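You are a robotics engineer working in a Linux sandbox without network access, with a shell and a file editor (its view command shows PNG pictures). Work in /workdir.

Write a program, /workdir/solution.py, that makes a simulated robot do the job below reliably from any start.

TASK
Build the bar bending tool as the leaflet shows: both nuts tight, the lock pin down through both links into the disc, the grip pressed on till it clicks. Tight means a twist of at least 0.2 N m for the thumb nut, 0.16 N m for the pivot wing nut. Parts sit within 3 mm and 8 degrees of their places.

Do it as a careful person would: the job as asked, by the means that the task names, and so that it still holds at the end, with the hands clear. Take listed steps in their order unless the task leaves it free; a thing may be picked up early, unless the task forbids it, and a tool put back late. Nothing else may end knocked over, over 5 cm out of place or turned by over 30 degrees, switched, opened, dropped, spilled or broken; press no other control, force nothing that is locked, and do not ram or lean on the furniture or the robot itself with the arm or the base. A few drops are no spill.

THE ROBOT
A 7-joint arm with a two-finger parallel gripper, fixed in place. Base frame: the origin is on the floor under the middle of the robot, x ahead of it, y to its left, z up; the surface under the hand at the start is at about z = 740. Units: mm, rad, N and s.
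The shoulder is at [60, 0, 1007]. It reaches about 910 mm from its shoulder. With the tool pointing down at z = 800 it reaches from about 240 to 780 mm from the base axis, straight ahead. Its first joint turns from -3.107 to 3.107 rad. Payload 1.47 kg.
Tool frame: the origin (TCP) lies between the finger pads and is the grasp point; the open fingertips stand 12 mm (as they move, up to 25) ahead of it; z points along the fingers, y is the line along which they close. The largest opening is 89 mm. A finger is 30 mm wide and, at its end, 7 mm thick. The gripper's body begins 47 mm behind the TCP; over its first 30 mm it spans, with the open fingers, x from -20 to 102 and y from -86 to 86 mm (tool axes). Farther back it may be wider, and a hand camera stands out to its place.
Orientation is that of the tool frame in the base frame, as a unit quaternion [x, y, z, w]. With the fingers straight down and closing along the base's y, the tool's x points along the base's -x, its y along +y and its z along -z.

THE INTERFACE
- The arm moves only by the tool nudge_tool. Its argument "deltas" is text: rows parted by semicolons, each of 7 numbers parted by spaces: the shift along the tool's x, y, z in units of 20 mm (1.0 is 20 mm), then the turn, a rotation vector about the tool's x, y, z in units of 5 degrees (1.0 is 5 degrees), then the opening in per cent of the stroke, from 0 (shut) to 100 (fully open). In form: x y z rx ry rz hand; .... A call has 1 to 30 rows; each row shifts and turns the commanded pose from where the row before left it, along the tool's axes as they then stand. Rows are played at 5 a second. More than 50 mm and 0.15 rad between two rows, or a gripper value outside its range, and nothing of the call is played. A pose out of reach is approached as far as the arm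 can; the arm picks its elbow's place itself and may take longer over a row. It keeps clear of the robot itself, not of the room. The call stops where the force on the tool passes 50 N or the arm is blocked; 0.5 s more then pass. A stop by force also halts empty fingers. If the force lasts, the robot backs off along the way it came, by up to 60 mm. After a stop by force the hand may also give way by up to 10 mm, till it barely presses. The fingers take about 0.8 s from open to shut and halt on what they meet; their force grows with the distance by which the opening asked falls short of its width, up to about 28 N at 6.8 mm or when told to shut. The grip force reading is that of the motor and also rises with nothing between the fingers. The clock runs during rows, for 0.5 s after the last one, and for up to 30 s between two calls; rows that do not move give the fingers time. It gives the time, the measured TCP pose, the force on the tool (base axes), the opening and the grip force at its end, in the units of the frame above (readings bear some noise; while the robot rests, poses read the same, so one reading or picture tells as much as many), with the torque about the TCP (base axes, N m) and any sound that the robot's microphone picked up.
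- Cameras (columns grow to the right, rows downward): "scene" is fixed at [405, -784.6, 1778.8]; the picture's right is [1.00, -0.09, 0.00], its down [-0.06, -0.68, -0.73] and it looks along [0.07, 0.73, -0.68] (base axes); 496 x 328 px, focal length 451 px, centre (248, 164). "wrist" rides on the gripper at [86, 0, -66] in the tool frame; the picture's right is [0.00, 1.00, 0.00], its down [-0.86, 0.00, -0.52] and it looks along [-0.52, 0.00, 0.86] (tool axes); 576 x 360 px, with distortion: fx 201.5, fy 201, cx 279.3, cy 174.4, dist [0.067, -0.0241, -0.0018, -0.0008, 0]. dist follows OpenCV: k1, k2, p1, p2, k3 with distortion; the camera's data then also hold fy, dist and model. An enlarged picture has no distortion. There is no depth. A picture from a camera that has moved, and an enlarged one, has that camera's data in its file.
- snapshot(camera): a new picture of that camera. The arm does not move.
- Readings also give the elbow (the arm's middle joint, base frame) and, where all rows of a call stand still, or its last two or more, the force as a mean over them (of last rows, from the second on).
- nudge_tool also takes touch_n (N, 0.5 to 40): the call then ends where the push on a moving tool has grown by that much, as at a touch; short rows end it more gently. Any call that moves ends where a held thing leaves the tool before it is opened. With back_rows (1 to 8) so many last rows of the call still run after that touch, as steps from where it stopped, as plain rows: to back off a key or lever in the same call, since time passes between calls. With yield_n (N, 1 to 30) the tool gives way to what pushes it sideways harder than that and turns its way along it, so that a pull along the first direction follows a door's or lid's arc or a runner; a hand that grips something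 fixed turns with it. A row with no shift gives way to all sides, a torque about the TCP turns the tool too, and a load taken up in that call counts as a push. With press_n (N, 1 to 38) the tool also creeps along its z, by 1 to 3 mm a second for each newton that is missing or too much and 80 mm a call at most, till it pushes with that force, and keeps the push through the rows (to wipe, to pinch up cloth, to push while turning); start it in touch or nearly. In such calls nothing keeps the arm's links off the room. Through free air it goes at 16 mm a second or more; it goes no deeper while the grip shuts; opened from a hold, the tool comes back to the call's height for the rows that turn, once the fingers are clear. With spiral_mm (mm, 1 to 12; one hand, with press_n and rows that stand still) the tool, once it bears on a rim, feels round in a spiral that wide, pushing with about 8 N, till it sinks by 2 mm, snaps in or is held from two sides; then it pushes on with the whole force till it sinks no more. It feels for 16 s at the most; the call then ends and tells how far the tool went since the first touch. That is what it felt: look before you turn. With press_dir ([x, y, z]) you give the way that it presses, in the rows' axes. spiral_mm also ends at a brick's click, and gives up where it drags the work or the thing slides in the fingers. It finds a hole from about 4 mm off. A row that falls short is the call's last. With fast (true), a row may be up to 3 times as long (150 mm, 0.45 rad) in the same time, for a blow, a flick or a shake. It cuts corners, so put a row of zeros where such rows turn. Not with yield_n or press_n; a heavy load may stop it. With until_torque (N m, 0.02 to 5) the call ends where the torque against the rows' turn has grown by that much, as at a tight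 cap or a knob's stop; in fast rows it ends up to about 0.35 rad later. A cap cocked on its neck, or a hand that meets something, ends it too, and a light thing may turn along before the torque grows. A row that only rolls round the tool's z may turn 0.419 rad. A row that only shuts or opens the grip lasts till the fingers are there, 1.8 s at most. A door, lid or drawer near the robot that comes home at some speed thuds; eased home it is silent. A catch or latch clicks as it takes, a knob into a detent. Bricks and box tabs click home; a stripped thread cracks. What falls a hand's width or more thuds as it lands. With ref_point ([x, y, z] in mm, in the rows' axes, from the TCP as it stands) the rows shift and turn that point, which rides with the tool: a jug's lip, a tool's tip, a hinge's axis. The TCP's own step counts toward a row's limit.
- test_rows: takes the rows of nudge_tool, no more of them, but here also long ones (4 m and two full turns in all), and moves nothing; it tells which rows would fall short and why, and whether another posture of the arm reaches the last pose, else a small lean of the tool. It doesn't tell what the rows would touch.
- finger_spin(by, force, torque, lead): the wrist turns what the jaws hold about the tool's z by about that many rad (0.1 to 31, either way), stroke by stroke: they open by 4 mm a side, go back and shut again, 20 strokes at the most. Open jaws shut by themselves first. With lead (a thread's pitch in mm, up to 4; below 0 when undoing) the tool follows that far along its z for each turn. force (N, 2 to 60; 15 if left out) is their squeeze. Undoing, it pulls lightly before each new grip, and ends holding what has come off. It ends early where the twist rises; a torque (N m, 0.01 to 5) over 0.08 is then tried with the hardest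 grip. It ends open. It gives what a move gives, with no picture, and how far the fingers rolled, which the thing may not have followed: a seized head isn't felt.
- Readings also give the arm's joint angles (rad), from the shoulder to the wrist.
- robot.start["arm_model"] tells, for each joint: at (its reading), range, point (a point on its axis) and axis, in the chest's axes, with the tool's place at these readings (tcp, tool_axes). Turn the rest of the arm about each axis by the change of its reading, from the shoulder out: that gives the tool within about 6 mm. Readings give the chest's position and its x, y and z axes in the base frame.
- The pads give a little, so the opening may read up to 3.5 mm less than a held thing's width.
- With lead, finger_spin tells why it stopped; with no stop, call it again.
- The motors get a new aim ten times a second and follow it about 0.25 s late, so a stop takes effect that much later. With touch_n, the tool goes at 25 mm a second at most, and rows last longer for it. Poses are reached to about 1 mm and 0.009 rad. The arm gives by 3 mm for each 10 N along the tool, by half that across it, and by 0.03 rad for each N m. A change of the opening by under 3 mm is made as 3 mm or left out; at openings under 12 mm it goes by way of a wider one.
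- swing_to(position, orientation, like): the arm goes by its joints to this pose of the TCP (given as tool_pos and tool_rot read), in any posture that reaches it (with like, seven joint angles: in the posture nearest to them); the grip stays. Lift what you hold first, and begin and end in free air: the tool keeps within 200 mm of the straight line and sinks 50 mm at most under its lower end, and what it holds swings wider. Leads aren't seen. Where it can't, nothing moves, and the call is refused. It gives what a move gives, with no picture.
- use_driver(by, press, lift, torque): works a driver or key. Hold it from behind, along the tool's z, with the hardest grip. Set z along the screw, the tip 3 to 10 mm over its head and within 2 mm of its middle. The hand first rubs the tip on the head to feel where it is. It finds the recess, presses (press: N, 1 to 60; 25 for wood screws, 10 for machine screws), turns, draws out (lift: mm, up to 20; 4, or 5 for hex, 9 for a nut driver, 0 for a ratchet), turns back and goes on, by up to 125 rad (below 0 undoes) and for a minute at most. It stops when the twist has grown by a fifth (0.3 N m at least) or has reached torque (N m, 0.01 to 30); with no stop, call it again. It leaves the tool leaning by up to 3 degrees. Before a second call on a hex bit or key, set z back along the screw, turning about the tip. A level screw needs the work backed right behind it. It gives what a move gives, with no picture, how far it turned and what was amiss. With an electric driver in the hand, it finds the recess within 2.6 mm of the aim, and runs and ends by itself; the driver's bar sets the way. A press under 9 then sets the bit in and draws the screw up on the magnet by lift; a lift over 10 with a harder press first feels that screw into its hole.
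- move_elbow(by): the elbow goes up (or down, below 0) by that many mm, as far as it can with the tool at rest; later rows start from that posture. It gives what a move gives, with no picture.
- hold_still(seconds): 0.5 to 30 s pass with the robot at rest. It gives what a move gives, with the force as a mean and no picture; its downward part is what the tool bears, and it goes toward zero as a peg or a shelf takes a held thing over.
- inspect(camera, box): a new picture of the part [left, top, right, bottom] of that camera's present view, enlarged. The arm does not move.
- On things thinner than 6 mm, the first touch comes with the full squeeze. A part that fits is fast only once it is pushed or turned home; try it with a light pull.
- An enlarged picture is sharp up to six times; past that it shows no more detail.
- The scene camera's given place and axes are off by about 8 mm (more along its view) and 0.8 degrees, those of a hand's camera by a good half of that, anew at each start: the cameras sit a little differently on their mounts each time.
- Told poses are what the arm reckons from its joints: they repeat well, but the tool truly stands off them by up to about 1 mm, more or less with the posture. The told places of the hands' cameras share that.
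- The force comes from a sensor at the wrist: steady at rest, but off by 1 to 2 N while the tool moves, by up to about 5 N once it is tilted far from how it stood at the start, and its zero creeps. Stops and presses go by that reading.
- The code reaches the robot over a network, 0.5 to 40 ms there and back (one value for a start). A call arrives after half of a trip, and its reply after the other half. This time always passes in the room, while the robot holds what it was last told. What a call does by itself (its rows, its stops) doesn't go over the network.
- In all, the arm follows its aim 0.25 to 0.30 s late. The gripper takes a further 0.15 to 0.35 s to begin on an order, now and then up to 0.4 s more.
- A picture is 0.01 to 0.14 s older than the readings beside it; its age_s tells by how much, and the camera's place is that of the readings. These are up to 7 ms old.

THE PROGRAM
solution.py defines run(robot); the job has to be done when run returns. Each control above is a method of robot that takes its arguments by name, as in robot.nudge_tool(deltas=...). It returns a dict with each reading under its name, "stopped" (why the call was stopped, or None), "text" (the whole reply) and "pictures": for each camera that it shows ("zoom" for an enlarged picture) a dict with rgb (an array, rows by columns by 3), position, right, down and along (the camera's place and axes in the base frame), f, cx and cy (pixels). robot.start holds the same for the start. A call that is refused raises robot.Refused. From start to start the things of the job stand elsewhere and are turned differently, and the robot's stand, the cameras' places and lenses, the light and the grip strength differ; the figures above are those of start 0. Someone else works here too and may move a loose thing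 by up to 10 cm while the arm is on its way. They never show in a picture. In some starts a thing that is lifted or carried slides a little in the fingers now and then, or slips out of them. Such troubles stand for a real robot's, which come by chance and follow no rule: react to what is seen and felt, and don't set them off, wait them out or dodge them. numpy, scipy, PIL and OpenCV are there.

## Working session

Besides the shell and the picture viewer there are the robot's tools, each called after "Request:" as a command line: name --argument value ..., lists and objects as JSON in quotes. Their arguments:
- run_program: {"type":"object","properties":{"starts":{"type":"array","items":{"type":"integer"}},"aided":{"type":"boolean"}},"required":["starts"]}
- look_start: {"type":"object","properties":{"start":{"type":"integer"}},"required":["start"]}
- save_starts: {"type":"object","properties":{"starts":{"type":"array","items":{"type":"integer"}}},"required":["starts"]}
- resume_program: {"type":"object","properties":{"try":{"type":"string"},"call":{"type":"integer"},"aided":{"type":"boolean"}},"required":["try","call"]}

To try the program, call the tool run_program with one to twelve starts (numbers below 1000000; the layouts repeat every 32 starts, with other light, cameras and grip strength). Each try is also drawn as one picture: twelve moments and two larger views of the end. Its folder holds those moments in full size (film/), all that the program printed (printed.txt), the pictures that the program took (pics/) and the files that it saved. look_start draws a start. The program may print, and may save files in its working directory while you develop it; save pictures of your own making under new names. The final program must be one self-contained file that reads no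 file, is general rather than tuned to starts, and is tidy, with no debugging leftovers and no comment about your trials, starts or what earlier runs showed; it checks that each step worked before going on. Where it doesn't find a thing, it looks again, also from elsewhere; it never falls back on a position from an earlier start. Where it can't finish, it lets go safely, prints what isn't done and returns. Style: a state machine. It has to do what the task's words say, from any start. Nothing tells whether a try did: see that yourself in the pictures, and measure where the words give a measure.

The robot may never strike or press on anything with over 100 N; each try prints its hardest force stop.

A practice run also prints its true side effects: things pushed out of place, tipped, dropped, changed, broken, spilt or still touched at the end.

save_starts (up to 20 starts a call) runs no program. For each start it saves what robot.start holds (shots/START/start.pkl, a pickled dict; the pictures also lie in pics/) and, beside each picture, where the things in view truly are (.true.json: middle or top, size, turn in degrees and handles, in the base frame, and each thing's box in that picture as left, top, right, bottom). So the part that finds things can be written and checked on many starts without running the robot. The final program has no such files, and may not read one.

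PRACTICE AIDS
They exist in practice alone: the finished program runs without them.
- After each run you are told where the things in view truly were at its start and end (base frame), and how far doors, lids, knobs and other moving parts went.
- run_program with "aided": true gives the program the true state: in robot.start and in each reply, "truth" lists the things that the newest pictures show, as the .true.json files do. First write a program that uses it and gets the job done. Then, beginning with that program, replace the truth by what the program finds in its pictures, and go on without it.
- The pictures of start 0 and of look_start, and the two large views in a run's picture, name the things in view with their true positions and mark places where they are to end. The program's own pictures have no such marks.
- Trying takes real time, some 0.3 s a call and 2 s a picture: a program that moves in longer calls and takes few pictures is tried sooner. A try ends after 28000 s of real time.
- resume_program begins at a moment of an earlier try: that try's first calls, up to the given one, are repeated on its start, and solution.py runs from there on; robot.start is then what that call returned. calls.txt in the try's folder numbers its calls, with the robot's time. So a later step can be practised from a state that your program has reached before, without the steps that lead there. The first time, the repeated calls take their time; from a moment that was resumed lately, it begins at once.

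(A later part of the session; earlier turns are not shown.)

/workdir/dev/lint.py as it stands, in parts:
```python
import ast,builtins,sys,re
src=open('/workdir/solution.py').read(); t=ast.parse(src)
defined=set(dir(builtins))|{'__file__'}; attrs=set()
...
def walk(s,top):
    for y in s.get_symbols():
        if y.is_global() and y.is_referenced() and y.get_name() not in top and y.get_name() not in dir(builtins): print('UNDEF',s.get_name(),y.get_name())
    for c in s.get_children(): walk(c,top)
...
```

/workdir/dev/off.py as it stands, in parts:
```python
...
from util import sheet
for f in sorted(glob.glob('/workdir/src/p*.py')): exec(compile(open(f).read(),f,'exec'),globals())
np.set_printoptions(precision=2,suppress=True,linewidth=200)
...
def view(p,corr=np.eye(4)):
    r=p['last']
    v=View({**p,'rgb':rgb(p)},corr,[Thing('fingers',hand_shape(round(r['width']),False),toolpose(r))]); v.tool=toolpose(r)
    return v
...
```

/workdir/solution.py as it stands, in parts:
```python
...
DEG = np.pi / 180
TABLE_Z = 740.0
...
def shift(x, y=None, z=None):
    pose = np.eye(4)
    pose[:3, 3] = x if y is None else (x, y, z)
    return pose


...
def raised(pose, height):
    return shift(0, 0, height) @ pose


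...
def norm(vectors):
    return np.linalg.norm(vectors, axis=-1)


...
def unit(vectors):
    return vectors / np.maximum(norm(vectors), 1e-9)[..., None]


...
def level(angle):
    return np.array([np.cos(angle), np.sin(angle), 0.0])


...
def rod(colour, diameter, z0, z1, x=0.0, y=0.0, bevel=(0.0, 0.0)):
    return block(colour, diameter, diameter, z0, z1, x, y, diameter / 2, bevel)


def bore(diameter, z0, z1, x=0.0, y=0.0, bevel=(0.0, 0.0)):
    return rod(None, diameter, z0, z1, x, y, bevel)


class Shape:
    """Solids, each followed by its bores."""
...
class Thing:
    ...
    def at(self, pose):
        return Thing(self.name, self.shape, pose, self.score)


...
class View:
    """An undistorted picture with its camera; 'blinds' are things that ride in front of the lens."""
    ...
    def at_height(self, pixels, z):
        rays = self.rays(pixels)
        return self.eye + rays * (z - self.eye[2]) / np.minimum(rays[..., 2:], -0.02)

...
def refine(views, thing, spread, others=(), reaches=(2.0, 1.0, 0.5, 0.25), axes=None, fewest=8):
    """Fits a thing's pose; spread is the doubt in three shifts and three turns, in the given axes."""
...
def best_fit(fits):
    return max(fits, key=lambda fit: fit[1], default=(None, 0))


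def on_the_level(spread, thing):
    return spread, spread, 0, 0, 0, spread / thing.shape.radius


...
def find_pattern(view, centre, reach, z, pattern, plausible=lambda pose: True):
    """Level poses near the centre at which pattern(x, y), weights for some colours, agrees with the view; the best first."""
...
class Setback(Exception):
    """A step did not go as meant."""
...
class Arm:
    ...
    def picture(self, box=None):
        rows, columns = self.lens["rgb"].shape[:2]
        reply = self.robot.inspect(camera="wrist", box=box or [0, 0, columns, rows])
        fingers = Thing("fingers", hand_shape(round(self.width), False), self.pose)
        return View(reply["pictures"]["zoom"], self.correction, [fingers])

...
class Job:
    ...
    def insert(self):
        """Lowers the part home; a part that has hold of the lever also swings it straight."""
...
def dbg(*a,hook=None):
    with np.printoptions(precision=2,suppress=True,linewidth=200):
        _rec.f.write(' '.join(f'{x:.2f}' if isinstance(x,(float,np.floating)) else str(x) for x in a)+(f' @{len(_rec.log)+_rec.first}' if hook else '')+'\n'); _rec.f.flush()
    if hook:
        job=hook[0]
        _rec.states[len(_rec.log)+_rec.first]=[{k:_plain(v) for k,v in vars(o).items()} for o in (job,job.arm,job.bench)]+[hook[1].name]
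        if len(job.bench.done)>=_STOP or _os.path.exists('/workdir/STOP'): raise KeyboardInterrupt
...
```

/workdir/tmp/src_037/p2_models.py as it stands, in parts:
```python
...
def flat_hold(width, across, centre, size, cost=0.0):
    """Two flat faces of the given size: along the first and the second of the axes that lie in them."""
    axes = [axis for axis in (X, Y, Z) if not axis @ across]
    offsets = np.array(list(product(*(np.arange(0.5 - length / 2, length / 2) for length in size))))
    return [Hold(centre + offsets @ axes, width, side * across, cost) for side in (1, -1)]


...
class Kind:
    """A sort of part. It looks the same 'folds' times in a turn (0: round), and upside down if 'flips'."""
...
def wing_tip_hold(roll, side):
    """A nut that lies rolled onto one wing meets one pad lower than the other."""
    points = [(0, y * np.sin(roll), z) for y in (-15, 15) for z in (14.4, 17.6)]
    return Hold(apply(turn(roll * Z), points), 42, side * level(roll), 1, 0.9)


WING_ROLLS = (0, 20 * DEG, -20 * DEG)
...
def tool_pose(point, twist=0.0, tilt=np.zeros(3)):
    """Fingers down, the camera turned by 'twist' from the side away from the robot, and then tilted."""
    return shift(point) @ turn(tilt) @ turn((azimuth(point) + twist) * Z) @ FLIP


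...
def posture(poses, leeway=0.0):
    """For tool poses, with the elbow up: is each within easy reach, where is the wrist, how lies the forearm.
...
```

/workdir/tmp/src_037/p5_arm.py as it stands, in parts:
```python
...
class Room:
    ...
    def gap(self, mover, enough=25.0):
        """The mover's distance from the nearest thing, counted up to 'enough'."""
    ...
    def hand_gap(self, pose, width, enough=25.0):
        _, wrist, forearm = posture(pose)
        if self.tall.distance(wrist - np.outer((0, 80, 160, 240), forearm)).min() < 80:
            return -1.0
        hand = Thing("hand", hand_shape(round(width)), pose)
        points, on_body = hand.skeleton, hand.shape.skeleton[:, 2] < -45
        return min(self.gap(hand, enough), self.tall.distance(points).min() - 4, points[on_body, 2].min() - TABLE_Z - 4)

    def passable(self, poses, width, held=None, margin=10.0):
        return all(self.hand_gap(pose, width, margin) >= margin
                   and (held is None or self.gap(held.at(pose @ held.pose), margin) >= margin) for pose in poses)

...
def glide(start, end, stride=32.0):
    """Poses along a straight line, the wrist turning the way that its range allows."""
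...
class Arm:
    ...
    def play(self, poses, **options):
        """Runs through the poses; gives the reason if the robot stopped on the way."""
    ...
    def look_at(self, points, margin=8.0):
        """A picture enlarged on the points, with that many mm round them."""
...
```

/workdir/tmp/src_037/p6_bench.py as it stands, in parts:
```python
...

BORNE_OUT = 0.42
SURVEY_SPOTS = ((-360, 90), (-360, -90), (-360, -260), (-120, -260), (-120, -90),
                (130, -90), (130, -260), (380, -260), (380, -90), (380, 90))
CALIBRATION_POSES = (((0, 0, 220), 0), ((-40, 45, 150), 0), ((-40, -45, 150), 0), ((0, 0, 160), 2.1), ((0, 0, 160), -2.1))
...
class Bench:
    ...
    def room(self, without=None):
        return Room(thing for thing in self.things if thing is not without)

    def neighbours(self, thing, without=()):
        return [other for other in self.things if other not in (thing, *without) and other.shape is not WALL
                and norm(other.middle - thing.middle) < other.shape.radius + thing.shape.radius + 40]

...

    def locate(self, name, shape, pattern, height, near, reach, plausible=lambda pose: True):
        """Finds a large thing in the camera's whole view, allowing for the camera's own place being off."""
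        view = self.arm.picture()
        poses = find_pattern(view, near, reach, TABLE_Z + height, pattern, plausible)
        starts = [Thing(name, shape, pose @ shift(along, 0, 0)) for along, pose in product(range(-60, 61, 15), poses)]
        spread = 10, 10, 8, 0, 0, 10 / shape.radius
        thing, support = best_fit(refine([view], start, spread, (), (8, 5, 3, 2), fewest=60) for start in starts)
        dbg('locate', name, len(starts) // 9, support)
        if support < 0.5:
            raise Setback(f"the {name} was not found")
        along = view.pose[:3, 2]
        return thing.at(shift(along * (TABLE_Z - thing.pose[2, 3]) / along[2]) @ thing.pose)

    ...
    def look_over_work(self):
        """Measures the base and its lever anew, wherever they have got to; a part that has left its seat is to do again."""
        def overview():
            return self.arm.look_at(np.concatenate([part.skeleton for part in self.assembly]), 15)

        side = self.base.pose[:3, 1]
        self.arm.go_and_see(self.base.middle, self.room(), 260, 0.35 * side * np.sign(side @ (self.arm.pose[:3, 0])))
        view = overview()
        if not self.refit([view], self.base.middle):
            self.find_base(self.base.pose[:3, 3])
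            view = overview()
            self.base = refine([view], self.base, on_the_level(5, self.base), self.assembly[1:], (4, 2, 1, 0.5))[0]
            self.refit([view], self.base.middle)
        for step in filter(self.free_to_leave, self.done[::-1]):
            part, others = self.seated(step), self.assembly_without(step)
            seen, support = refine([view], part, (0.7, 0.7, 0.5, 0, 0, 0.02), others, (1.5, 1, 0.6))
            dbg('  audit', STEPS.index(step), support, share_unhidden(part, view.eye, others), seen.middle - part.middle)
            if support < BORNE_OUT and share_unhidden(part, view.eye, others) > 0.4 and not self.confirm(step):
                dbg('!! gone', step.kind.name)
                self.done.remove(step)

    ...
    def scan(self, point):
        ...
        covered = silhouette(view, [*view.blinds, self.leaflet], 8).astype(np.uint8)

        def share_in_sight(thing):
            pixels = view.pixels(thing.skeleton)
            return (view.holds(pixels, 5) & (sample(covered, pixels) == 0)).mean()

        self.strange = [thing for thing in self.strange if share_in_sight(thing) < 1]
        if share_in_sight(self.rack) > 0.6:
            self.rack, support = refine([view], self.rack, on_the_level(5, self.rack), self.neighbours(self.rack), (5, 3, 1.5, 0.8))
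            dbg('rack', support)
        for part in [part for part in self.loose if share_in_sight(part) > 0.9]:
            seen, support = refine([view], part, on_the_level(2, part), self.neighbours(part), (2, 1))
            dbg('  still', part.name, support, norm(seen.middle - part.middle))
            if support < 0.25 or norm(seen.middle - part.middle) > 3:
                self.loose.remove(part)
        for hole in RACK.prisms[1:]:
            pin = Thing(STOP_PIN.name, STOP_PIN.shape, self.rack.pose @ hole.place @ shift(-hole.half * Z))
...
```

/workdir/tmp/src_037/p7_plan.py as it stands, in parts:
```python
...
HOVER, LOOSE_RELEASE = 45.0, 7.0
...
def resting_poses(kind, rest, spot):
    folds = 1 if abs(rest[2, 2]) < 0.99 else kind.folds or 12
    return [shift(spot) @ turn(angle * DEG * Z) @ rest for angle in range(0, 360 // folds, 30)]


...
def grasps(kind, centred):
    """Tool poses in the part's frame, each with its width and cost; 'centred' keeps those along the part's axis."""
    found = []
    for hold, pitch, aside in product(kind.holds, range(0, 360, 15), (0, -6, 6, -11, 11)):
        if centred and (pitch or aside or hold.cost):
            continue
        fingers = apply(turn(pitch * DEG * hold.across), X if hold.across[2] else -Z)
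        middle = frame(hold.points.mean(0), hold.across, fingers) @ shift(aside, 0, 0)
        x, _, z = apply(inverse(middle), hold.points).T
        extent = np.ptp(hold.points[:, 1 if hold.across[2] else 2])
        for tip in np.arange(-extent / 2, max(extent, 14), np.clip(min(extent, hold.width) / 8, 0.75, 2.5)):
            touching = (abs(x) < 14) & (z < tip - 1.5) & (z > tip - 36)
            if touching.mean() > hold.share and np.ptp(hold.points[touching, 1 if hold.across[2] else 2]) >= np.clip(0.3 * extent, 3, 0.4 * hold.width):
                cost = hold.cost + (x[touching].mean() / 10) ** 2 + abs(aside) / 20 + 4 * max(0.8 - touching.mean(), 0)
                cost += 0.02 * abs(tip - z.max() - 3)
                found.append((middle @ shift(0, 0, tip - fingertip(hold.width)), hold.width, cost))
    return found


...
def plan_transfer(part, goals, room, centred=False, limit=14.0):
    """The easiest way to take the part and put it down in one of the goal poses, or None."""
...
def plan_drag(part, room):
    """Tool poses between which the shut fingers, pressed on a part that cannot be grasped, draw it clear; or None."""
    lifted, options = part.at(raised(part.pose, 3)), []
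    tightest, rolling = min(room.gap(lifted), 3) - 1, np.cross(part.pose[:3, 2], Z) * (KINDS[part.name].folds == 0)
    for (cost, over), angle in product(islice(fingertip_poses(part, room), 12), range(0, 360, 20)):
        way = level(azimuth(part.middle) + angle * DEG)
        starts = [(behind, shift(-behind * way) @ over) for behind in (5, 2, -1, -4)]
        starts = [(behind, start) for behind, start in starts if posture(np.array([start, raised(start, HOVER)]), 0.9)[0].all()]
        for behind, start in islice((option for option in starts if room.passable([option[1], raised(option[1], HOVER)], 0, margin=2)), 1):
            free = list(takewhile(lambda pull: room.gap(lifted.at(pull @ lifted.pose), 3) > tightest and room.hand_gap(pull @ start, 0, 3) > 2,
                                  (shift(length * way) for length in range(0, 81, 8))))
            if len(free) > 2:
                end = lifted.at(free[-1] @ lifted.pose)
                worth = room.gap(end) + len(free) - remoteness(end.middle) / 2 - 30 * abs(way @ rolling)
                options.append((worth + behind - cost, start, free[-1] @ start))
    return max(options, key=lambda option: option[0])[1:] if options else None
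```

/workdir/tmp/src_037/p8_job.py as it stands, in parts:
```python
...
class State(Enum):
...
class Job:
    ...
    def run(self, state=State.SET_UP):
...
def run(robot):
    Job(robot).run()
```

```bash
cd /workdir && cat src/p8_job.py
```

```text
# ---------------------------------------------------------------- the job

SETBACKS_PER_STEP, DETOURS_PER_STEP, PECKS = 11, 10, 12
SMALL_SLIDES = tuple(product((0, -4, 4), (0, 4, 8), (0, -0.12, 0.12)))
LARGE_SLIDES = tuple(product((0, -5, 5, -10, 10), (0, 5, 10), np.r_[-8:-1, 2:9] * 0.12))


class State(Enum):
    SET_UP = auto()
    CHOOSE = auto()
    SEARCH = auto()
    DRAG = auto()
    TAKE = auto()
    PUT_ASIDE = auto()
    ALIGN = auto()
    INSERT = auto()
    THREAD = auto()
    TIGHTEN = auto()
    PRESS = auto()
    STRAIGHTEN = auto()
    CHECK = auto()
    RECOVER = auto()
    REVIEW = auto()
    FINISH = auto()
    END = auto()


class Job:
    """One method for each state; it does that state's work and gives the next state."""

    def __init__(self, robot):
        self.robot = robot
        self.arm = Arm(robot)
        self.bench = Bench(self.arm)
        self.part = self.plan = self.held = self.twin = self.last_seen = None
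        self.ready = False
        self.most_done = self.setbacks = self.detours = self.vain_tries = 0

    def run(self, state=State.SET_UP):
        while state is not State.END:
            dbg('==', state.name, *([STEPS.index(self.step), self.step.kind.name] if self.bench.to_do else [20]), hook=(self, state))
            try:
                state = getattr(self, state.name.lower())()
            except (Setback, self.robot.Refused) as trouble:
                dbg('!!', state.name, trouble)
                self.setbacks += 1
                if state is State.FINISH:
                    state = State.END
                else:
                    state = State.RECOVER if self.setbacks <= SETBACKS_PER_STEP else State.FINISH

    # ------------------------------------------------------------ states

    def set_up(self):
        arm, bench = self.arm, self.bench
        arm.opening = 0
        arm.move(raised(arm.aim, max(TABLE_Z + 310 - arm.aim[2, 3], 0)))
        arm.unwind(1)
        near = find_pattern(View(self.robot.start["pictures"]["scene"]), (400, 0), 700, TABLE_Z + 16, base_pattern)[0][:3, 3]
        aside = 50 * level(2.4 * self.setbacks) * (self.setbacks > 0)
        bench.find_fixtures(near, aside)
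        bench.find_base(near)
        bench.calibrate()
        bench.find_fixtures(near, aside)
        self.ready = True
        list(bench.survey())
        return State.CHOOSE

    def choose(self):
        """Picks a part for the next step, makes sure of it and plans how to move it."""
        if not self.bench.to_do:
            return State.FINISH
        bench, step = self.bench, self.step
        seat, centred = bench.seat(step), step.torque > 0
        parts = bench.parts_of(step.kind)
        if not parts:
            return State.SEARCH

        def promise(part):
            plan = plan_transfer(part, [seat], bench.room(part), centred)
            in_the_way = Room([bench.base]).gap(part) < 3
            return 60 * min(part.score, 0.6) - (plan.cost if plan else 15) + 30 * in_the_way * (self.setbacks < 3)

        part = max(parts, key=promise) if parts[1:] else parts[0]
        self.last_seen = part.middle
        part = bench.examine(part)
        if not part or part.name != step.kind.name:
            raise Setback(f"a second look does not show the {step.kind.name}")
        self.vain_tries = (self.vain_tries + 1) % 4 if self.part and norm(part.middle - self.part.middle) < 4 else 0
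        self.part, room = part, bench.room(part)
        at_a_dead_end = self.vain_tries > 1 or self.setbacks >= 4 * (self.detours + 1)
        self.plan = None if at_a_dead_end else plan_transfer(part, [seat], room, centred)
        self.twin = self.plan and inverse(seat) @ self.plan.goal
        if not self.plan:
            self.detours += 1
            if self.detours > DETOURS_PER_STEP:
                raise Setback(f"the {part.name} cannot be grasped as its seat needs")
            self.plan = None if self.vain_tries > 2 else plan_detour(part, seat, room, bench.free_spots(part), centred)
        dbg('plan', self.twin is not None, *([self.plan.cost, self.plan.grasp[:3, 3], self.plan.grasp[:3, 2]] if self.plan else []))
        return State.TAKE if self.plan else State.DRAG

    def search(self):
        """Looks where the part last was, then at doubtful things, then over the whole bench."""
        bench, kind = self.bench, self.step.kind
        slant = 0.35 * level(2.4 * self.setbacks) * (self.setbacks > 1)
        home = bench.rack if kind is STOP_PIN else bench.seated(self.step)
        for _ in bench.search_near(kind, home.middle if self.last_seen is None else self.last_seen, slant):
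            if bench.surplus(kind) >= 0:
                break
        if not bench.parts_of(kind):
            bench.find_fixtures(bench.base.pose[:3, 3], 100 * slant)
            if not any(bench.parts_of(kind) for _ in bench.survey(slant)):
                raise Setback(f"no {kind.name} was found")
        return State.CHOOSE

    def drag(self):
        """Draws a part to where it can be grasped."""
        arm, bench = self.arm, self.bench
        way = plan_drag(self.part, bench.room(self.part))
        if not way:
            raise Setback(f"the hand cannot get at the {self.part.name}")
        arm.travel(raised(way[0], HOVER), bench.room())
        self.look_before_taking(self.part)
        arm.lower(raised(way[0], -4), 4)
        pull = (way[1] - way[0])[:3, 3]
        arm.press(9, rows=int(norm(pull) / 2.7), way=pull)
        self.last_seen = self.part.middle + pull
        arm.rise(HOVER)
        return State.SEARCH

    def take(self):
        arm, bench, plan = self.arm, self.bench, self.plan
        arm.opening = plan.width + SPARE_TO_TAKE
        arm.travel(raised(plan.part.pose @ plan.grasp, HOVER), bench.room(self.part))
        part = self.look_before_taking(plan.part)
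        tool = part.pose @ plan.grasp
        arm.lower(tool, 5)
        if arm.pose[2, 3] > tool[2, 3] + 2.5:
            raise Setback(f"the fingers met something beside the {part.name}")
        arm.set_opening(0)
        if not 0.8 * plan.width - 2.5 < arm.width < plan.width + 2:
            raise Setback(f"the fingers did not close on the {part.name}")
        self.held = part.at(inverse(arm.pose) @ part.pose)
        if self.step.torque and part.pose[2, 2] > 0.9 and norm((part.pose - bench.seat(self.step))[:2, 3]) < 2:
            self.twin = turn(heading((inverse(bench.seat(self.step)) @ part.pose)[:, 0]) * Z)
            return State.THREAD
        arm.play(bench.room().way_out(arm.aim, arm.width, self.held))
        arm.rise(HOVER)
        self.see_held()
        return State.PUT_ASIDE if self.twin is None else State.ALIGN

    def put_aside(self):
        arm, goal = self.arm, self.plan.goal
        arm.travel(raised(goal @ inverse(self.held.pose), HOVER), self.bench.room(), self.held)
        self.see_held(strict=False)
        tool = goal @ inverse(self.held.pose)
        arm.lower(raised(tool, -LOOSE_RELEASE - 2), 4, [tool[2, 3]])
        self.last_seen = self.held.at(goal).middle
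        self.let_go()
        return State.REVIEW if self.setbacks else State.SEARCH

    def align(self):
        """Brings the part just over its seat and measures both in the same pictures."""
        arm, bench, step, room = self.arm, self.bench, self.step, self.bench.room()
        arm.travel(raised(self.seated_tool, max(step.entries[0] + 14, HOVER)), room, self.held)
        arm.move(raised(self.seated_tool, step.entries[0] + 10), 10, rest=1)
        view, middle = self.see_held(), self.held.at(bench.seat(step) @ self.twin).middle
        if not bench.refit([view, arm.look_at(middle, 70)], middle, [self.held.at(arm.pose @ self.held.pose)]):
            raise Setback("the base is not as it was")
        if not posture(self.seated_tool, 1)[0] or room.hand_gap(self.seated_tool, arm.width + 3) < -1:
            raise Setback(f"the {step.kind.name} has slid too far in the fingers")
        arm.move(raised(self.seated_tool, step.entries[0] + 3), 10)
        return State.THREAD if step.torque else State.INSERT

    def insert(self):
        """Lowers the part home; a part that has hold of the lever also swings it straight."""
        arm, bench, step = self.arm, self.bench, self.step
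        self.feel_down(step.pause)
        if step.steers and abs(bench.lever) > 0.5 * DEG:
            tool, swings = raised(self.seated_tool, step.pause), np.linspace(0, -bench.lever, int(abs(bench.lever) / 0.01) + 2)
            arm.play([about(bench.base.pose[:3, 3], swing * Z) @ tool for swing in swings], touch_n=20)
            bench.lever = 0.0
        if step.kind is LOCK_PIN:
            self.feel_down(0)
        self.let_go()
        return State.PRESS if step.kind is GRIP else State.CHECK

    def thread(self):
        """Sets the nut lightly on the start of its thread."""
        arm, step, tool = self.arm, self.step, self.seated_tool
        arm.move(raised(tool, 3), 0.4, touch_n=3)
        dbg('touch', (arm.pose - tool)[:3, 3])
        arm.press(4)
        if arm.pose[2, 3] - tool[2, 3] > step.entries[0] - 2:
            arm.press(6, spiral_mm=3)
        dbg('thread', (arm.pose - tool)[:3, 3])
        if arm.pose[2, 3] - tool[2, 3] > step.entries[0] - 1 or not self.holding:
            raise Setback(f"the {step.kind.name} did not find its stud")
        return State.TIGHTEN

    def tighten(self):
        """Runs the nut down stroke by stroke, and draws it up till the wrist feels the twist."""
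        arm, step = self.arm, self.step
        height, self.held = arm.pose[2, 3] - self.seated_tool[2, 3], None
        centred = self.bench.seat(step) @ self.twin @ self.plan.grasp
        notch, clear = np.pi if step.kind.folds else 0.1, 2 * step.kind.shape.skeleton[:, 0].max() + 9
        arm.set_opening(clear)
        arm.move(raised(centred, height), 5)
        for _ in range(24):
            dbg('nut', arm.aim[2, 3] - centred[2, 3])
            idle = arm.torque[2]
            arm.set_opening(0)
            if arm.roll(max(2.5 - arm.last_joint, 0), 0.25, until_torque=0.14) and self.draw_up(idle):
                self.let_go()
                arm.unwind(2)
                return State.CHECK
            arm.set_opening(clear)
            stroke = max((arm.last_joint + 2.6) // notch * notch, 0)
            arm.roll(-stroke, 0.4, sink=min(PITCH * stroke / (2 * np.pi), arm.aim[2, 3] - centred[2, 3] - 1.5))
        raise Setback(f"the {step.kind.name} does not get tight")

    def press(self):
        """Pushes the grip home from above with the shut fingers."""
        arm, bench = self.arm, self.bench
        grip, room = bench.seated(self.step), bench.room()
        top = apply(grip.pose, GRIP.height * Z)
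        tools = np.array([tool_pose(top, twist, lean * np.cross(level(azimuth(top)), Z)) @ shift(-fingertip(0) * Z)
                          for twist, lean in product(np.arange(-150, 151, 30) * DEG, (0, 0.15, 0.3))])
        tool = tools[roomiest(tools, strain(tools, 0), room, 0, np.inf)[1] or 0]
        arm.opening = 0
        arm.travel(raised(tool, HOVER + 15), Room([*room.things, grip.at(raised(grip.pose, HOVER))]))
        arm.lower(tool, 6)
        for force in (20, 30, 38, 38):
            if not arm.clicked:
                arm.press(force, rows=12)
                dbg('press', force, arm.clicked, (arm.pose - tool)[:3, 3])
        arm.rise(HOVER)
        if not arm.clicked:
            raise Setback("the grip did not click")
        return State.STRAIGHTEN

    def straighten(self):
        """Shuts the fingers on the grip where it belongs, which takes up the handle's play."""
        arm, bench = self.arm, self.bench
        bench.lever = bench.handle_play = 0.0
        grip, room = bench.seated(self.step), bench.room()
        width = GRIP.holds[0].width
        tools = np.array([grip.pose @ shift(GRIP.height * Z) @ turn(spin * Z) @ FLIP @ turn((skew, pitch, 0))
                          for spin, skew, pitch in product((0, np.pi), (0, -0.2, 0.2), (0, -0.3, 0.3))])
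        best = roomiest(tools, strain(tools, width, 0.1), room, 2 * width, np.inf)[1]
        if best is not None:
            arm.opening = 2 * width
            arm.travel(raised(tools[best], HOVER), Room([*room.things, grip]))
            if not arm.lower(tools[best], 5):
                arm.set_opening(width - 4)
            self.let_go()
        return State.CHECK

    def check(self):
        """Makes sure by pictures that the part sits in its place, and that the lever still has its other parts."""
        bench, step = self.bench, self.step
        self.last_seen = bench.seated(step).middle
        if not bench.sees_seated(step):
            bench.look_over_work()
            if not bench.confirm(step):
                raise Setback(f"the {step.kind.name} is not seen in its place")
        bench.done.append(step)
        self.last_seen, self.arm.clicked = None, False
        if len(bench.done) > self.most_done:
            self.most_done, self.setbacks, self.detours = len(bench.done), 0, 0
        if step.on_lever:
            bench.look_over_work()
        return State.CHOOSE

    def recover(self):
        """Gets the hand clear and takes the step up again; a part still held is put aside at every second setback."""
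        arm, bench = self.arm, self.bench
        lift = np.clip(TABLE_Z + 190 - arm.aim[2, 3], 0, 75)
        if not self.holding or arm.rise(lift, 5, touch_n=20) or not self.holding:
            self.last_seen = np.r_[arm.pose[:2, 3], TABLE_Z] if self.held else self.last_seen
            self.let_go(lift)
        arm.unwind(2.7)
        if not self.ready:
            return State.SET_UP
        if not self.held:
            return State.REVIEW
        if self.twin is not None and self.setbacks % 2:
            return State.ALIGN
        self.plan.goal, self.twin = plan_set_down(self.held, arm.width, bench.room(), bench.free_spots()), None
        return State.PUT_ASIDE

    def review(self):
        """Looks the work over after a setback: the base or lever may have moved, or the part be on its pin after all."""
        bench = self.bench
        bench.look_over_work()
        if not bench.to_do:
            return State.FINISH
        step, part, seen = self.step, bench.seated(self.step), None
        if self.last_seen is not None and norm((self.last_seen - part.middle)[:2]) < 60:
            bench.look_from_aside(part, level(2.4 * self.setbacks), bench.assembly)
            seen = bench.find_on_seat(step, np.arange(0, step.entries[0], 3))
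        if not seen:
            return State.SEARCH if bench.surplus(step.kind) < 0 else State.CHOOSE
        if step.kind is GRIP:
            return State.STRAIGHTEN if self.arm.clicked else State.PRESS
        if not step.torque and norm(seen.middle - part.middle) < 2.5:
            return State.CHECK
        self.plan = plan_transfer(seen, [part.pose], bench.room(), step.torque > 0)
        if not self.plan:
            raise Setback(f"the hand cannot get at the {part.name}")
        self.part, self.twin = seen, inverse(part.pose) @ self.plan.goal
        return State.TAKE

    def finish(self):
        """Sets down whatever is held, tells what is missing and takes the hand away."""
        missing = [step.kind.name for step in self.bench.to_do]
        print(f"Not done: {', '.join(missing)}." if missing else "The bending tool is built.")
        if self.holding:
            self.arm.lower(raised(self.arm.aim, TABLE_Z - self.arm.aim[2, 3]), 5)
            self.let_go()
        self.arm.rise(np.clip(TABLE_Z + 220 - self.arm.aim[2, 3], 0, 120))
        return State.END

    # ------------------------------------------------------------ what the states share

    @property
    def step(self):
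        return self.bench.to_do[0]

    @property
    def holding(self):
        return self.held is not None and self.arm.width > 3 and self.arm.squeeze > 3

    @property
    def seated_tool(self):
        """The tool's pose when the held part is in its seat."""
        return self.bench.seat(self.step) @ self.twin @ inverse(self.held.pose)

    def look_before_taking(self, part):
        """The part's exact pose, from just over it; from now on it no longer counts as lying there."""
        others = self.bench.neighbours(self.part)
        self.bench.loose = [other for other in self.bench.loose if other is not self.part]
        seen, support = refine([self.arm.look_at(part.skeleton)], part, on_the_level(2, part), others)
        dbg('hover', support, seen.middle - part.middle)
        if support < 0.35:
            raise Setback(f"the {part.name} is not where it was")
        return seen

    def see_held(self, strict=True):
        """Measures how the part now sits in the fingers; gives the picture."""
        arm = self.arm
        if not self.holding:
            raise Setback(f"the {self.held.name} slipped out of the fingers")
        part, pads = self.held.at(arm.pose @ self.held.pose), arm.pose @ shift(0, 0, fingertip(arm.width) - 10)
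        if part.name == GRIP.name:
            part.shape = grip_shape(arm.width)
        view = arm.look_at(part.skeleton, 12)
        fewest = max(len(Trace(view, part, ()).points), 8)

        def fitted(aside, down, pitch):
            start = part.at(raised(pads @ shift(aside * X) @ turn(pitch * Y) @ inverse(pads) @ part.pose, -down))
            return refine([view], start, (2, 1, 2, 0.01, 0.05, 0.01), axes=pads, fewest=fewest)

        seen, support = fitted(0, 0, 0)
        for slides, gain in ((SMALL_SLIDES, 0.08), (LARGE_SLIDES, 0.18)):
            if support < 0.6:
                dbg('in hand first', support)
                slid = best_fit(fitted(*slide) for slide in slides)
                seen, support = slid if slid[1] > support + gain else (seen, support)
        dbg('in hand', support, (seen.middle - part.middle) @ arm.pose[:3, :3], rotvec_of(inverse(arm.pose) @ seen.pose @ inverse(self.held.pose)) / DEG)
        if strict and support < least_support(part) - 0.2:
            raise Setback(f"the {part.name} is not seen in the fingers")
        self.held = seen.at(inverse(arm.pose) @ seen.pose)
        return view

    def let_go(self, lift=HOVER + 15):
        self.held = None
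        if self.arm.opening < self.arm.width - 1:
            self.arm.set_opening(max(self.arm.width, self.plan.width if self.plan else 0) + SPARE_TO_LET_GO)
        self.arm.rise(lift)

    def draw_up(self, idle):
        """Turns the nut on in small steps; True if it bore well over the twist asked for three steps running."""
        arm, twists = self.arm, [0.0] * 3
        while len(twists) < 40 and np.mean(twists[-3:]) < 1.35 * self.step.torque:
            if arm.last_joint > 2.7:
                return False
            arm.roll(0.02, 0.1)
            twists.append(arm.torque[2] - idle)
        dbg('tight', idle, np.array(twists[3:]))
        return np.convolve(twists, np.ones(3) / 3).max() > 1.2 * self.step.torque

    def feel_down(self, height):
        """Lowers the held part to that height over its seat; one that binds when well on its way may slide the rest.

        Where it catches on a rim, it is lifted and tried a little aside; only then does the hand rub round for the hole."""
        arm, tool = self.arm, raised(self.seated_tool, height)
        entries = [tool[2, 3] - height + entry for entry in self.step.entries]
        for attempt in takewhile(lambda _: self.holding, range(PECKS + 3)):
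            if attempt:
                arm.move(raised(arm.aim, 3))
            aside = 0.5 * np.sqrt(max(attempt - 1, 0)) * level(2.4 * attempt) * (attempt < PECKS)
            arm.lower(shift(aside) @ tool, 8, entries)
            dbg('insert', attempt, (arm.pose - tool)[:3, 3])
            if attempt >= PECKS and arm.pose[2, 3] > tool[2, 3] + 2:
                arm.press(12, spiral_mm=3 + attempt - PECKS)
                dbg('spiral', (arm.pose - tool)[:3, 3])
            if norm((arm.pose - tool)[:2, 3]) > 6:
                break
            if arm.pose[2, 3] <= tool[2, 3] + 2 or attempt and arm.pose[2, 3] < entries[-1] - 12:
                return
        raise Setback(f"the {self.held.name} does not go home")


def run(robot):
    Job(robot).run()
```

```bash
cd /workdir && cat dev/ed.py && python3 - <<'E'
import re
p='src/p8_job.py'; s=open(p).read()
old='''        near = find_pattern(View(self.robot.start["pictures"]["scene"]), (400, 0), 700, TABLE_Z + 16, base_pattern)[0][:3, 3]
        aside = 50 * level(2.4 * self.setbacks) * (self.setbacks > 0)
'''
new='''        near = bench.glimpse_base(self.robot.snapshot(camera="scene") if self.setbacks % 2 else self.robot.start)
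        aside = 50 * level(2.4 * self.setbacks) * (self.setbacks > 0)
'''
assert old in s; s=s.replace(old,new)
old='''            except (Setback, self.robot.Refused) as trouble:
                dbg('!!', state.name, trouble)
'''
new='''            except (Setback, self.robot.Refused, *UNUSABLE_PICTURE) as trouble:
                dbg('!!', state.name, trouble)
                print(f"{state.name}: {trouble}")
'''
assert old in s; s=s.replace(old,new)
old='''SMALL_SLIDES ='''
s=s.replace(old,'''UNUSABLE_PICTURE = ValueError, IndexError, cv2.error
SMALL_SLIDES =''',1)
open(p,'w').write(s)
p='src/p6_bench.py'; s=open(p).read()
old='''    def locate(self, name,'''
new='''    def glimpse_base(self, reply):
        """Roughly where the base stands, by the reply's scene picture or else by the hand's camera."""
        def poses_in(view):
            return find_pattern(view, (400, 0), 700, TABLE_Z + 16, base_pattern)

        poses = poses_in(View(reply["pictures"]["scene"])) or poses_in(self.arm.picture())
        if not poses:
            raise Setback("neither camera shows the base")
        return poses[0][:3, 3]

    def locate(self, name,'''
assert old in s; s=s.replace(old,new)
open(p,'w').write(s)
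E
cat > fin.py <<'E'
import glob,re,ast
parts=[open(f).read().strip('\n') for f in sorted(glob.glob('/workdir/src/p*.py'))]
s='\n\n\n'.join(parts)+'\n'
s=''.join(l for l in s.splitlines(True) if not l.lstrip().startswith('dbg('))
def sub(a,b):
    global s
    assert s.count(a)==1,(a,s.count(a))
    s=s.replace(a,b)
sub('''    def run(self, state=State.SET_UP):
''','''    def run(self):
        state = State.SET_UP
''')
sub('self.rack, support = refine([view], self.rack, on_the_level(5, self.rack), self.neighbours(self.rack), (5, 3, 1.5, 0.8))',
    'self.rack = refine([view], self.rack, on_the_level(5, self.rack), self.neighbours(self.rack), (5, 3, 1.5, 0.8))[0]')
assert 'dbg' not in s
open('/workdir/solution.py','w').write(s)
t=ast.parse(s)
# unused locals / names
for f in ast.walk(t):
    if isinstance(f,ast.FunctionDef):
        st={n.id for n in ast.walk(f) if isinstance(n,ast.Name) and isinstance(n.ctx,ast.Store)}|{a.arg for a in f.args.args}
        ld={n.id for n in ast.walk(f) if isinstance(n,ast.Name) and isinstance(n.ctx,ast.Load)}
        u=st-ld-{'_','self'}
        if u: print('unused local',f.name,u)
names=set()
for n in ast.walk(t):
    if isinstance(n,(ast.FunctionDef,ast.ClassDef)): names.add(n.name)
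    elif isinstance(n,ast.alias): names.add(n.asname or n.name)
    elif isinstance(n,ast.Attribute) and isinstance(n.ctx,ast.Store): names.add(n.attr)
for n in t.body:
    if isinstance(n,ast.Assign): names|={x.id for x in ast.walk(n) if isinstance(x,ast.Name) and isinstance(x.ctx,ast.Store)}
for n in sorted(names):
    if len(re.findall(r'\b'+n+r'\b',s))<2: print('once',n)
L=s.splitlines(); print(len(L),'lines; over 140:',[(i+1,len(l)) for i,l in enumerate(L) if len(l)>140], 'over 130:',sum(len(l)>130 for l in L))
E
python3 fin.py && python3 dev/lint.py && python3 -B -c "import solution"; grep -n "#" solution.py | head -30
```

```text
def sub(f,a,b,n=1):
    s=open('/workdir/src/'+f).read(); assert a in s,(f,a); open('/workdir/src/'+f,'w').write(s.replace(a,b) if n==0 else s.replace(a,b,n))
def cut(f,a,b,new):
    s=open('/workdir/src/'+f).read(); i=s.index(a); j=s.index(b,i) if b else len(s); open('/workdir/src/'+f,'w').write(s[:i]+new+s[j:])
unused local look_over_work {'seen'}
once align
once check
once choose
once drag
once finish
once insert
once put_aside
once recover
once review
once search
once set_up
once straighten
once tighten
2112 lines; over 140: [(1192, 151), (1556, 152), (1585, 151), (1678, 144), (1698, 143)] over 130: 18
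18:# ---------------------------------------------------------------- poses
86:# ---------------------------------------------------------------- solids
277:# ---------------------------------------------------------------- the kit
456:# ---------------------------------------------------------------- the robot's own shape and reach
527:# ---------------------------------------------------------------- pictures and edge fitting
665:# ---------------------------------------------------------------- colours and blobs
845:# ---------------------------------------------------------------- parts that have fallen on other things
948:# ---------------------------------------------------------------- clearance and paths
1056:# ---------------------------------------------------------------- the arm and its camera
1200:# ---------------------------------------------------------------- what is known of the bench
1517:# ---------------------------------------------------------------- choosing a grasp
1707:# ---------------------------------------------------------------- the job
1759:    # ------------------------------------------------------------ states
2026:    # ------------------------------------------------------------ what the states share
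```

```bash
cd /workdir && awk 'length>130{print FILENAME":"FNR": "$0}' src/p*.py | grep -v "dbg("
```

```text
src/p2_models.py:81:     prisms = rod("black", 25.7, 0, 52, bevel=(0.6, 0)), bore(14.6, 0, 52, bevel=(1.2, None)), rod("black", 25.7, 52, 62, bevel=(None, 2.6))
src/p2_models.py:114: SHOULDERED_PIN = Kind("shouldered pin", Shape(rod("steel", 10, 0, 7.5, bevel=(1.65, 0)), rod("steel", 10, 31.5, 39, bevel=(0, 1.65)),
src/p2_models.py:126:                 "steel", flat_hold(17.6, Y, (0, 0, 6), (1, 11)) + [wing_tip_hold(roll, side) for roll in WING_ROLLS for side in (1, -1)],
src/p2_models.py:237:     easy &= (droop > -(0.3 + 0.3 * leeway) * bend) & (roll > np.cos((np.where(ahead > 230 - 15 * leeway, 155, 122) + 6 * leeway) * DEG))
src/p4_see.py:265:             fits = (refine(views, part, np.repeat([spread, spread / 30], 3), others, reaches, fewest=fewest) for part in parts[:keep])
src/p5_arm.py:60:         return next((step for step in steps if posture(step, 1)[0] and self.passable(glide(pose, step, 8), width, held, 1.0)), pose)
src/p5_arm.py:72:         detours = sorted(product((0, 20, 40, 70, 110, 180, 280), (0, 120, 300), (0, 120, 300)), key=lambda d: 3 * d[0] + d[1] + d[2])
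src/p5_arm.py:167:         self.play([shift(way * (k + 1) / rows) @ self.aim for k in range(rows)], press_n=force, press_dir=list(-self.aim[2, :3]), **options)
src/p5_arm.py:245:             options.append((norm(back - unit(Z + slant)) + 0.08 * abs(twist - twist_now) + 1.2 * abs(sight - max(0.25, min(norm(slant), 0.45))), pose))
src/p6_bench.py:204:         seen, support = best_fit(refine(views, start, (0.7, 0.7, 0.5, 0, 0, 0.02), others, (1.5, 1, 0.6), fewest=35) for start in starts)
src/p6_bench.py:256:             close_view = self.arm.look_at(view.at_height(blob.pixels, TABLE_Z + 30), 15 + max(kind.shape.radius - blob.size[1] / 2, 0) * 2)
src/p6_bench.py:301:             self.rack, support = refine([view], self.rack, on_the_level(5, self.rack), self.neighbours(self.rack), (5, 3, 1.5, 0.8))
src/p7_plan.py:40:             if touching.mean() > hold.share and np.ptp(hold.points[touching, 1 if hold.across[2] else 2]) >= np.clip(0.3 * extent, 3, 0.4 * hold.width):
src/p7_plan.py:69:         if gap > 1.5 and cost < best[0] and room.passable([tools[k]], width, margin=0.3) and room.passable([raised(tools[k], HOVER)], width, margin=2):
src/p7_plan.py:131:     if not plan_transfer(part, [pose for rest in kind.rests for pose in resting_poses(kind, rest, spots[0])[::3]], room, limit=16):
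src/p7_plan.py:161:     stances = [(5 * lean + 15 * abs(aside) - 12 * abs(np.sin(twist)), tool_pose(spot, twist, lean * np.cross(outward, Z) + aside * outward))
src/p7_plan.py:162:                for lean, aside, twist in product((0, 0.3, 0.5, 0.6, 0.65, 0.7, 0.75), (0, -0.25, 0.25, -0.5, 0.5), np.arange(-4, 5) * 30 * DEG)]
src/p7_plan.py:181:         for behind, start in islice((option for option in starts if room.passable([option[1], raised(option[1], HOVER)], 0, margin=2)), 1):
src/p7_plan.py:182:             free = list(takewhile(lambda pull: room.gap(lifted.at(pull @ lifted.pose), 3) > tightest and room.hand_gap(pull @ start, 0, 3) > 2,
```

```bash
cd /workdir && python3 - <<'E'
import sys; sys.path.insert(0,'dev')
from ed import sub
sub('p2_models.py','''    prisms = rod("black", 25.7, 0, 52, bevel=(0.6, 0)), bore(14.6, 0, 52, bevel=(1.2, None)), rod("black", 25.7, 52, 62, bevel=(None, 2.6))
''','''    prisms = (rod("black", 25.7, 0, 52, bevel=(0.6, 0)), bore(14.6, 0, 52, bevel=(1.2, None)),
              rod("black", 25.7, 52, 62, bevel=(None, 2.6)))
''')
sub('p2_models.py','''SHOULDERED_PIN = Kind("shouldered pin", Shape(rod("steel", 10, 0, 7.5, bevel=(1.65, 0)), rod("steel", 10, 31.5, 39, bevel=(0, 1.65)),
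                                              rod("steel", 14, 7.5, 31.5, bevel=(0.4, 0.4)), spacing=2),
''','''SHOULDERED_PIN = Kind("shouldered pin",
                      Shape(rod("steel", 10, 0, 7.5, bevel=(1.65, 0)), rod("steel", 10, 31.5, 39, bevel=(0, 1.65)),
                            rod("steel", 14, 7.5, 31.5, bevel=(0.4, 0.4)), spacing=2),
''')
sub('p2_models.py','''                "steel", flat_hold(17.6, Y, (0, 0, 6), (1, 11)) + [wing_tip_hold(roll, side) for roll in WING_ROLLS for side in (1, -1)],
''','''                "steel", flat_hold(17.6, Y, (0, 0, 6), (1, 11))
                + [wing_tip_hold(roll, side) for roll in WING_ROLLS for side in (1, -1)],
''')
sub('p2_models.py','''    easy &= (droop > -(0.3 + 0.3 * leeway) * bend) & (roll > np.cos((np.where(ahead > 230 - 15 * leeway, 155, 122) + 6 * leeway) * DEG))
''','''    easy &= droop > -(0.3 + 0.3 * leeway) * bend
    easy &= roll > np.cos((np.where(ahead > 230 - 15 * leeway, 155, 122) + 6 * leeway) * DEG)
''')
sub('p4_see.py','''            fits = (refine(views, part, np.repeat([spread, spread / 30], 3), others, reaches, fewest=fewest) for part in parts[:keep])
''','''            fits = (refine(views, part, np.repeat([spread, spread / 30], 3), others, reaches, fewest=fewest)
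                    for part in parts[:keep])
''')
sub('p5_arm.py','''        return next((step for step in steps if posture(step, 1)[0] and self.passable(glide(pose, step, 8), width, held, 1.0)), pose)
''','''        clear = (step for step in steps if posture(step, 1)[0] and self.passable(glide(pose, step, 8), width, held, 1.0))
        return next(clear, pose)
''')
sub('p5_arm.py','''        detours = sorted(product((0, 20, 40, 70, 110, 180, 280), (0, 120, 300), (0, 120, 300)), key=lambda d: 3 * d[0] + d[1] + d[2])
''','''        rises, pulls = (0, 20, 40, 70, 110, 180, 280), (0, 120, 300)
        detours = sorted(product(rises, pulls, pulls), key=lambda detour: 3 * detour[0] + detour[1] + detour[2])
''')
sub('p5_arm.py','''        self.play([shift(way * (k + 1) / rows) @ self.aim for k in range(rows)], press_n=force, press_dir=list(-self.aim[2, :3]), **options)
''','''        poses = [shift(way * (k + 1) / rows) @ self.aim for k in range(rows)]
        self.play(poses, press_n=force, press_dir=list(-self.aim[2, :3]), **options)
''')
sub('p5_arm.py','''            options.append((norm(back - unit(Z + slant)) + 0.08 * abs(twist - twist_now) + 1.2 * abs(sight - max(0.25, min(norm(slant), 0.45))), pose))
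''','''            cost = norm(back - unit(Z + slant)) + 0.08 * abs(twist - twist_now)
            options.append((cost + 1.2 * abs(sight - np.clip(norm(slant), 0.25, 0.45)), pose))
''')
sub('p6_bench.py','''        seen, support = best_fit(refine(views, start, (0.7, 0.7, 0.5, 0, 0, 0.02), others, (1.5, 1, 0.6), fewest=35) for start in starts)
''','''        seen, support = best_fit(refine(views, start, PLAY_IN_SEAT, others, (1.5, 1, 0.6), fewest=35) for start in starts)
''')
sub('p6_bench.py','''            seen, support = refine([view], part, (0.7, 0.7, 0.5, 0, 0, 0.02), others, (1.5, 1, 0.6))
''','''            seen, support = refine([view], part, PLAY_IN_SEAT, others, (1.5, 1, 0.6))
''')
sub('p6_bench.py','''BORNE_OUT = 0.42
''','''BORNE_OUT = 0.42
PLAY_IN_SEAT = 0.7, 0.7, 0.5, 0, 0, 0.02
''')
sub('p6_bench.py','''            close_view = self.arm.look_at(view.at_height(blob.pixels, TABLE_Z + 30), 15 + max(kind.shape.radius - blob.size[1] / 2, 0) * 2)
''','''            margin = 15 + max(2 * kind.shape.radius - blob.size[1], 0)
            close_view = self.arm.look_at(view.at_height(blob.pixels, TABLE_Z + 30), margin)
''')
sub('p7_plan.py','''        extent = np.ptp(hold.points[:, 1 if hold.across[2] else 2])
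''','''        along = hold.points[:, 1 if hold.across[2] else 2]
        extent = np.ptp(along)
''')
sub('p7_plan.py','np.ptp(hold.points[touching, 1 if hold.across[2] else 2])','np.ptp(along[touching])')
sub('p7_plan.py','''        if gap > 1.5 and cost < best[0] and room.passable([tools[k]], width, margin=0.3) and room.passable([raised(tools[k], HOVER)], width, margin=2):
''','''        if (gap > 1.5 and cost < best[0] and room.passable([tools[k]], width, margin=0.3)
                and room.passable([raised(tools[k], HOVER)], width, margin=2)):
''')
sub('p7_plan.py','''    if not plan_transfer(part, [pose for rest in kind.rests for pose in resting_poses(kind, rest, spots[0])[::3]], room, limit=16):
''','''    any_way_up = [pose for rest in kind.rests for pose in resting_poses(kind, rest, spots[0])[::3]]
    if not plan_transfer(part, any_way_up, room, limit=16):
''')
sub('p7_plan.py','''    stances = [(5 * lean + 15 * abs(aside) - 12 * abs(np.sin(twist)), tool_pose(spot, twist, lean * np.cross(outward, Z) + aside * outward))
               for lean, aside, twist in product((0, 0.3, 0.5, 0.6, 0.65, 0.7, 0.75), (0, -0.25, 0.25, -0.5, 0.5), np.arange(-4, 5) * 30 * DEG)]
''','''    angles = product((0, 0.3, 0.5, 0.6, 0.65, 0.7, 0.75), (0, -0.25, 0.25, -0.5, 0.5), np.arange(-4, 5) * 30 * DEG)
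    stances = [(5 * lean + 15 * abs(aside) - 12 * abs(np.sin(twist)),
                tool_pose(spot, twist, lean * np.cross(outward, Z) + aside * outward)) for lean, aside, twist in angles]
''')
sub('p7_plan.py','''        for behind, start in islice((option for option in starts if room.passable([option[1], raised(option[1], HOVER)], 0, margin=2)), 1):
            free = list(takewhile(lambda pull: room.gap(lifted.at(pull @ lifted.pose), 3) > tightest and room.hand_gap(pull @ start, 0, 3) > 2,
                                  (shift(length * way) for length in range(0, 81, 8))))
''','''        roomy = ((behind, start) for behind, start in starts if room.passable([start, raised(start, HOVER)], 0, margin=2))
        for behind, start in islice(roomy, 1):
            free = list(takewhile(lambda pull: unhindered(pull, start), (shift(length * way) for length in range(0, 81, 8))))
''')
sub('p7_plan.py','''draw it clear; or None."""
''','''draw it clear; or None."""
    def unhindered(pull, tool):
        return room.gap(lifted.at(pull @ lifted.pose), 3) > tightest and room.hand_gap(pull @ tool, 0, 3) > 2

''')
s=open('fin.py').read()
s=s.replace("assert 'dbg' not in s","""sub('seen, support = refine([view], part, PLAY_IN_SEAT, others, (1.5, 1, 0.6))','support = refine([view], part, PLAY_IN_SEAT, others, (1.5, 1, 0.6))[1]')
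assert 'dbg' not in s""")
open('fin.py','w').write(s)
E
python3 fin.py | grep -v ^once && python3 dev/lint.py && python3 -B -c "import solution"; ls STOP 2>&1; cp solution.py tmp/final_v1.py
```

```text
2130 lines; over 140: [] over 130: 0
ls: cannot access 'STOP': No such file or directory
```

```bash
cd /workdir && cmp solution.py tmp/final_v1.py && grep -c "dbg\|truth\|open(" solution.py; tail -5 solution.py; df -h /workdir | tail -1; ls runs | tail -3
```

```text
0
        raise Setback(f"the {self.held.name} does not go home")


def run(robot):
    Job(robot).run()
/dev/vda        252G  8.7G   73G  11% /
037_start2
037_start7
037_start8
```

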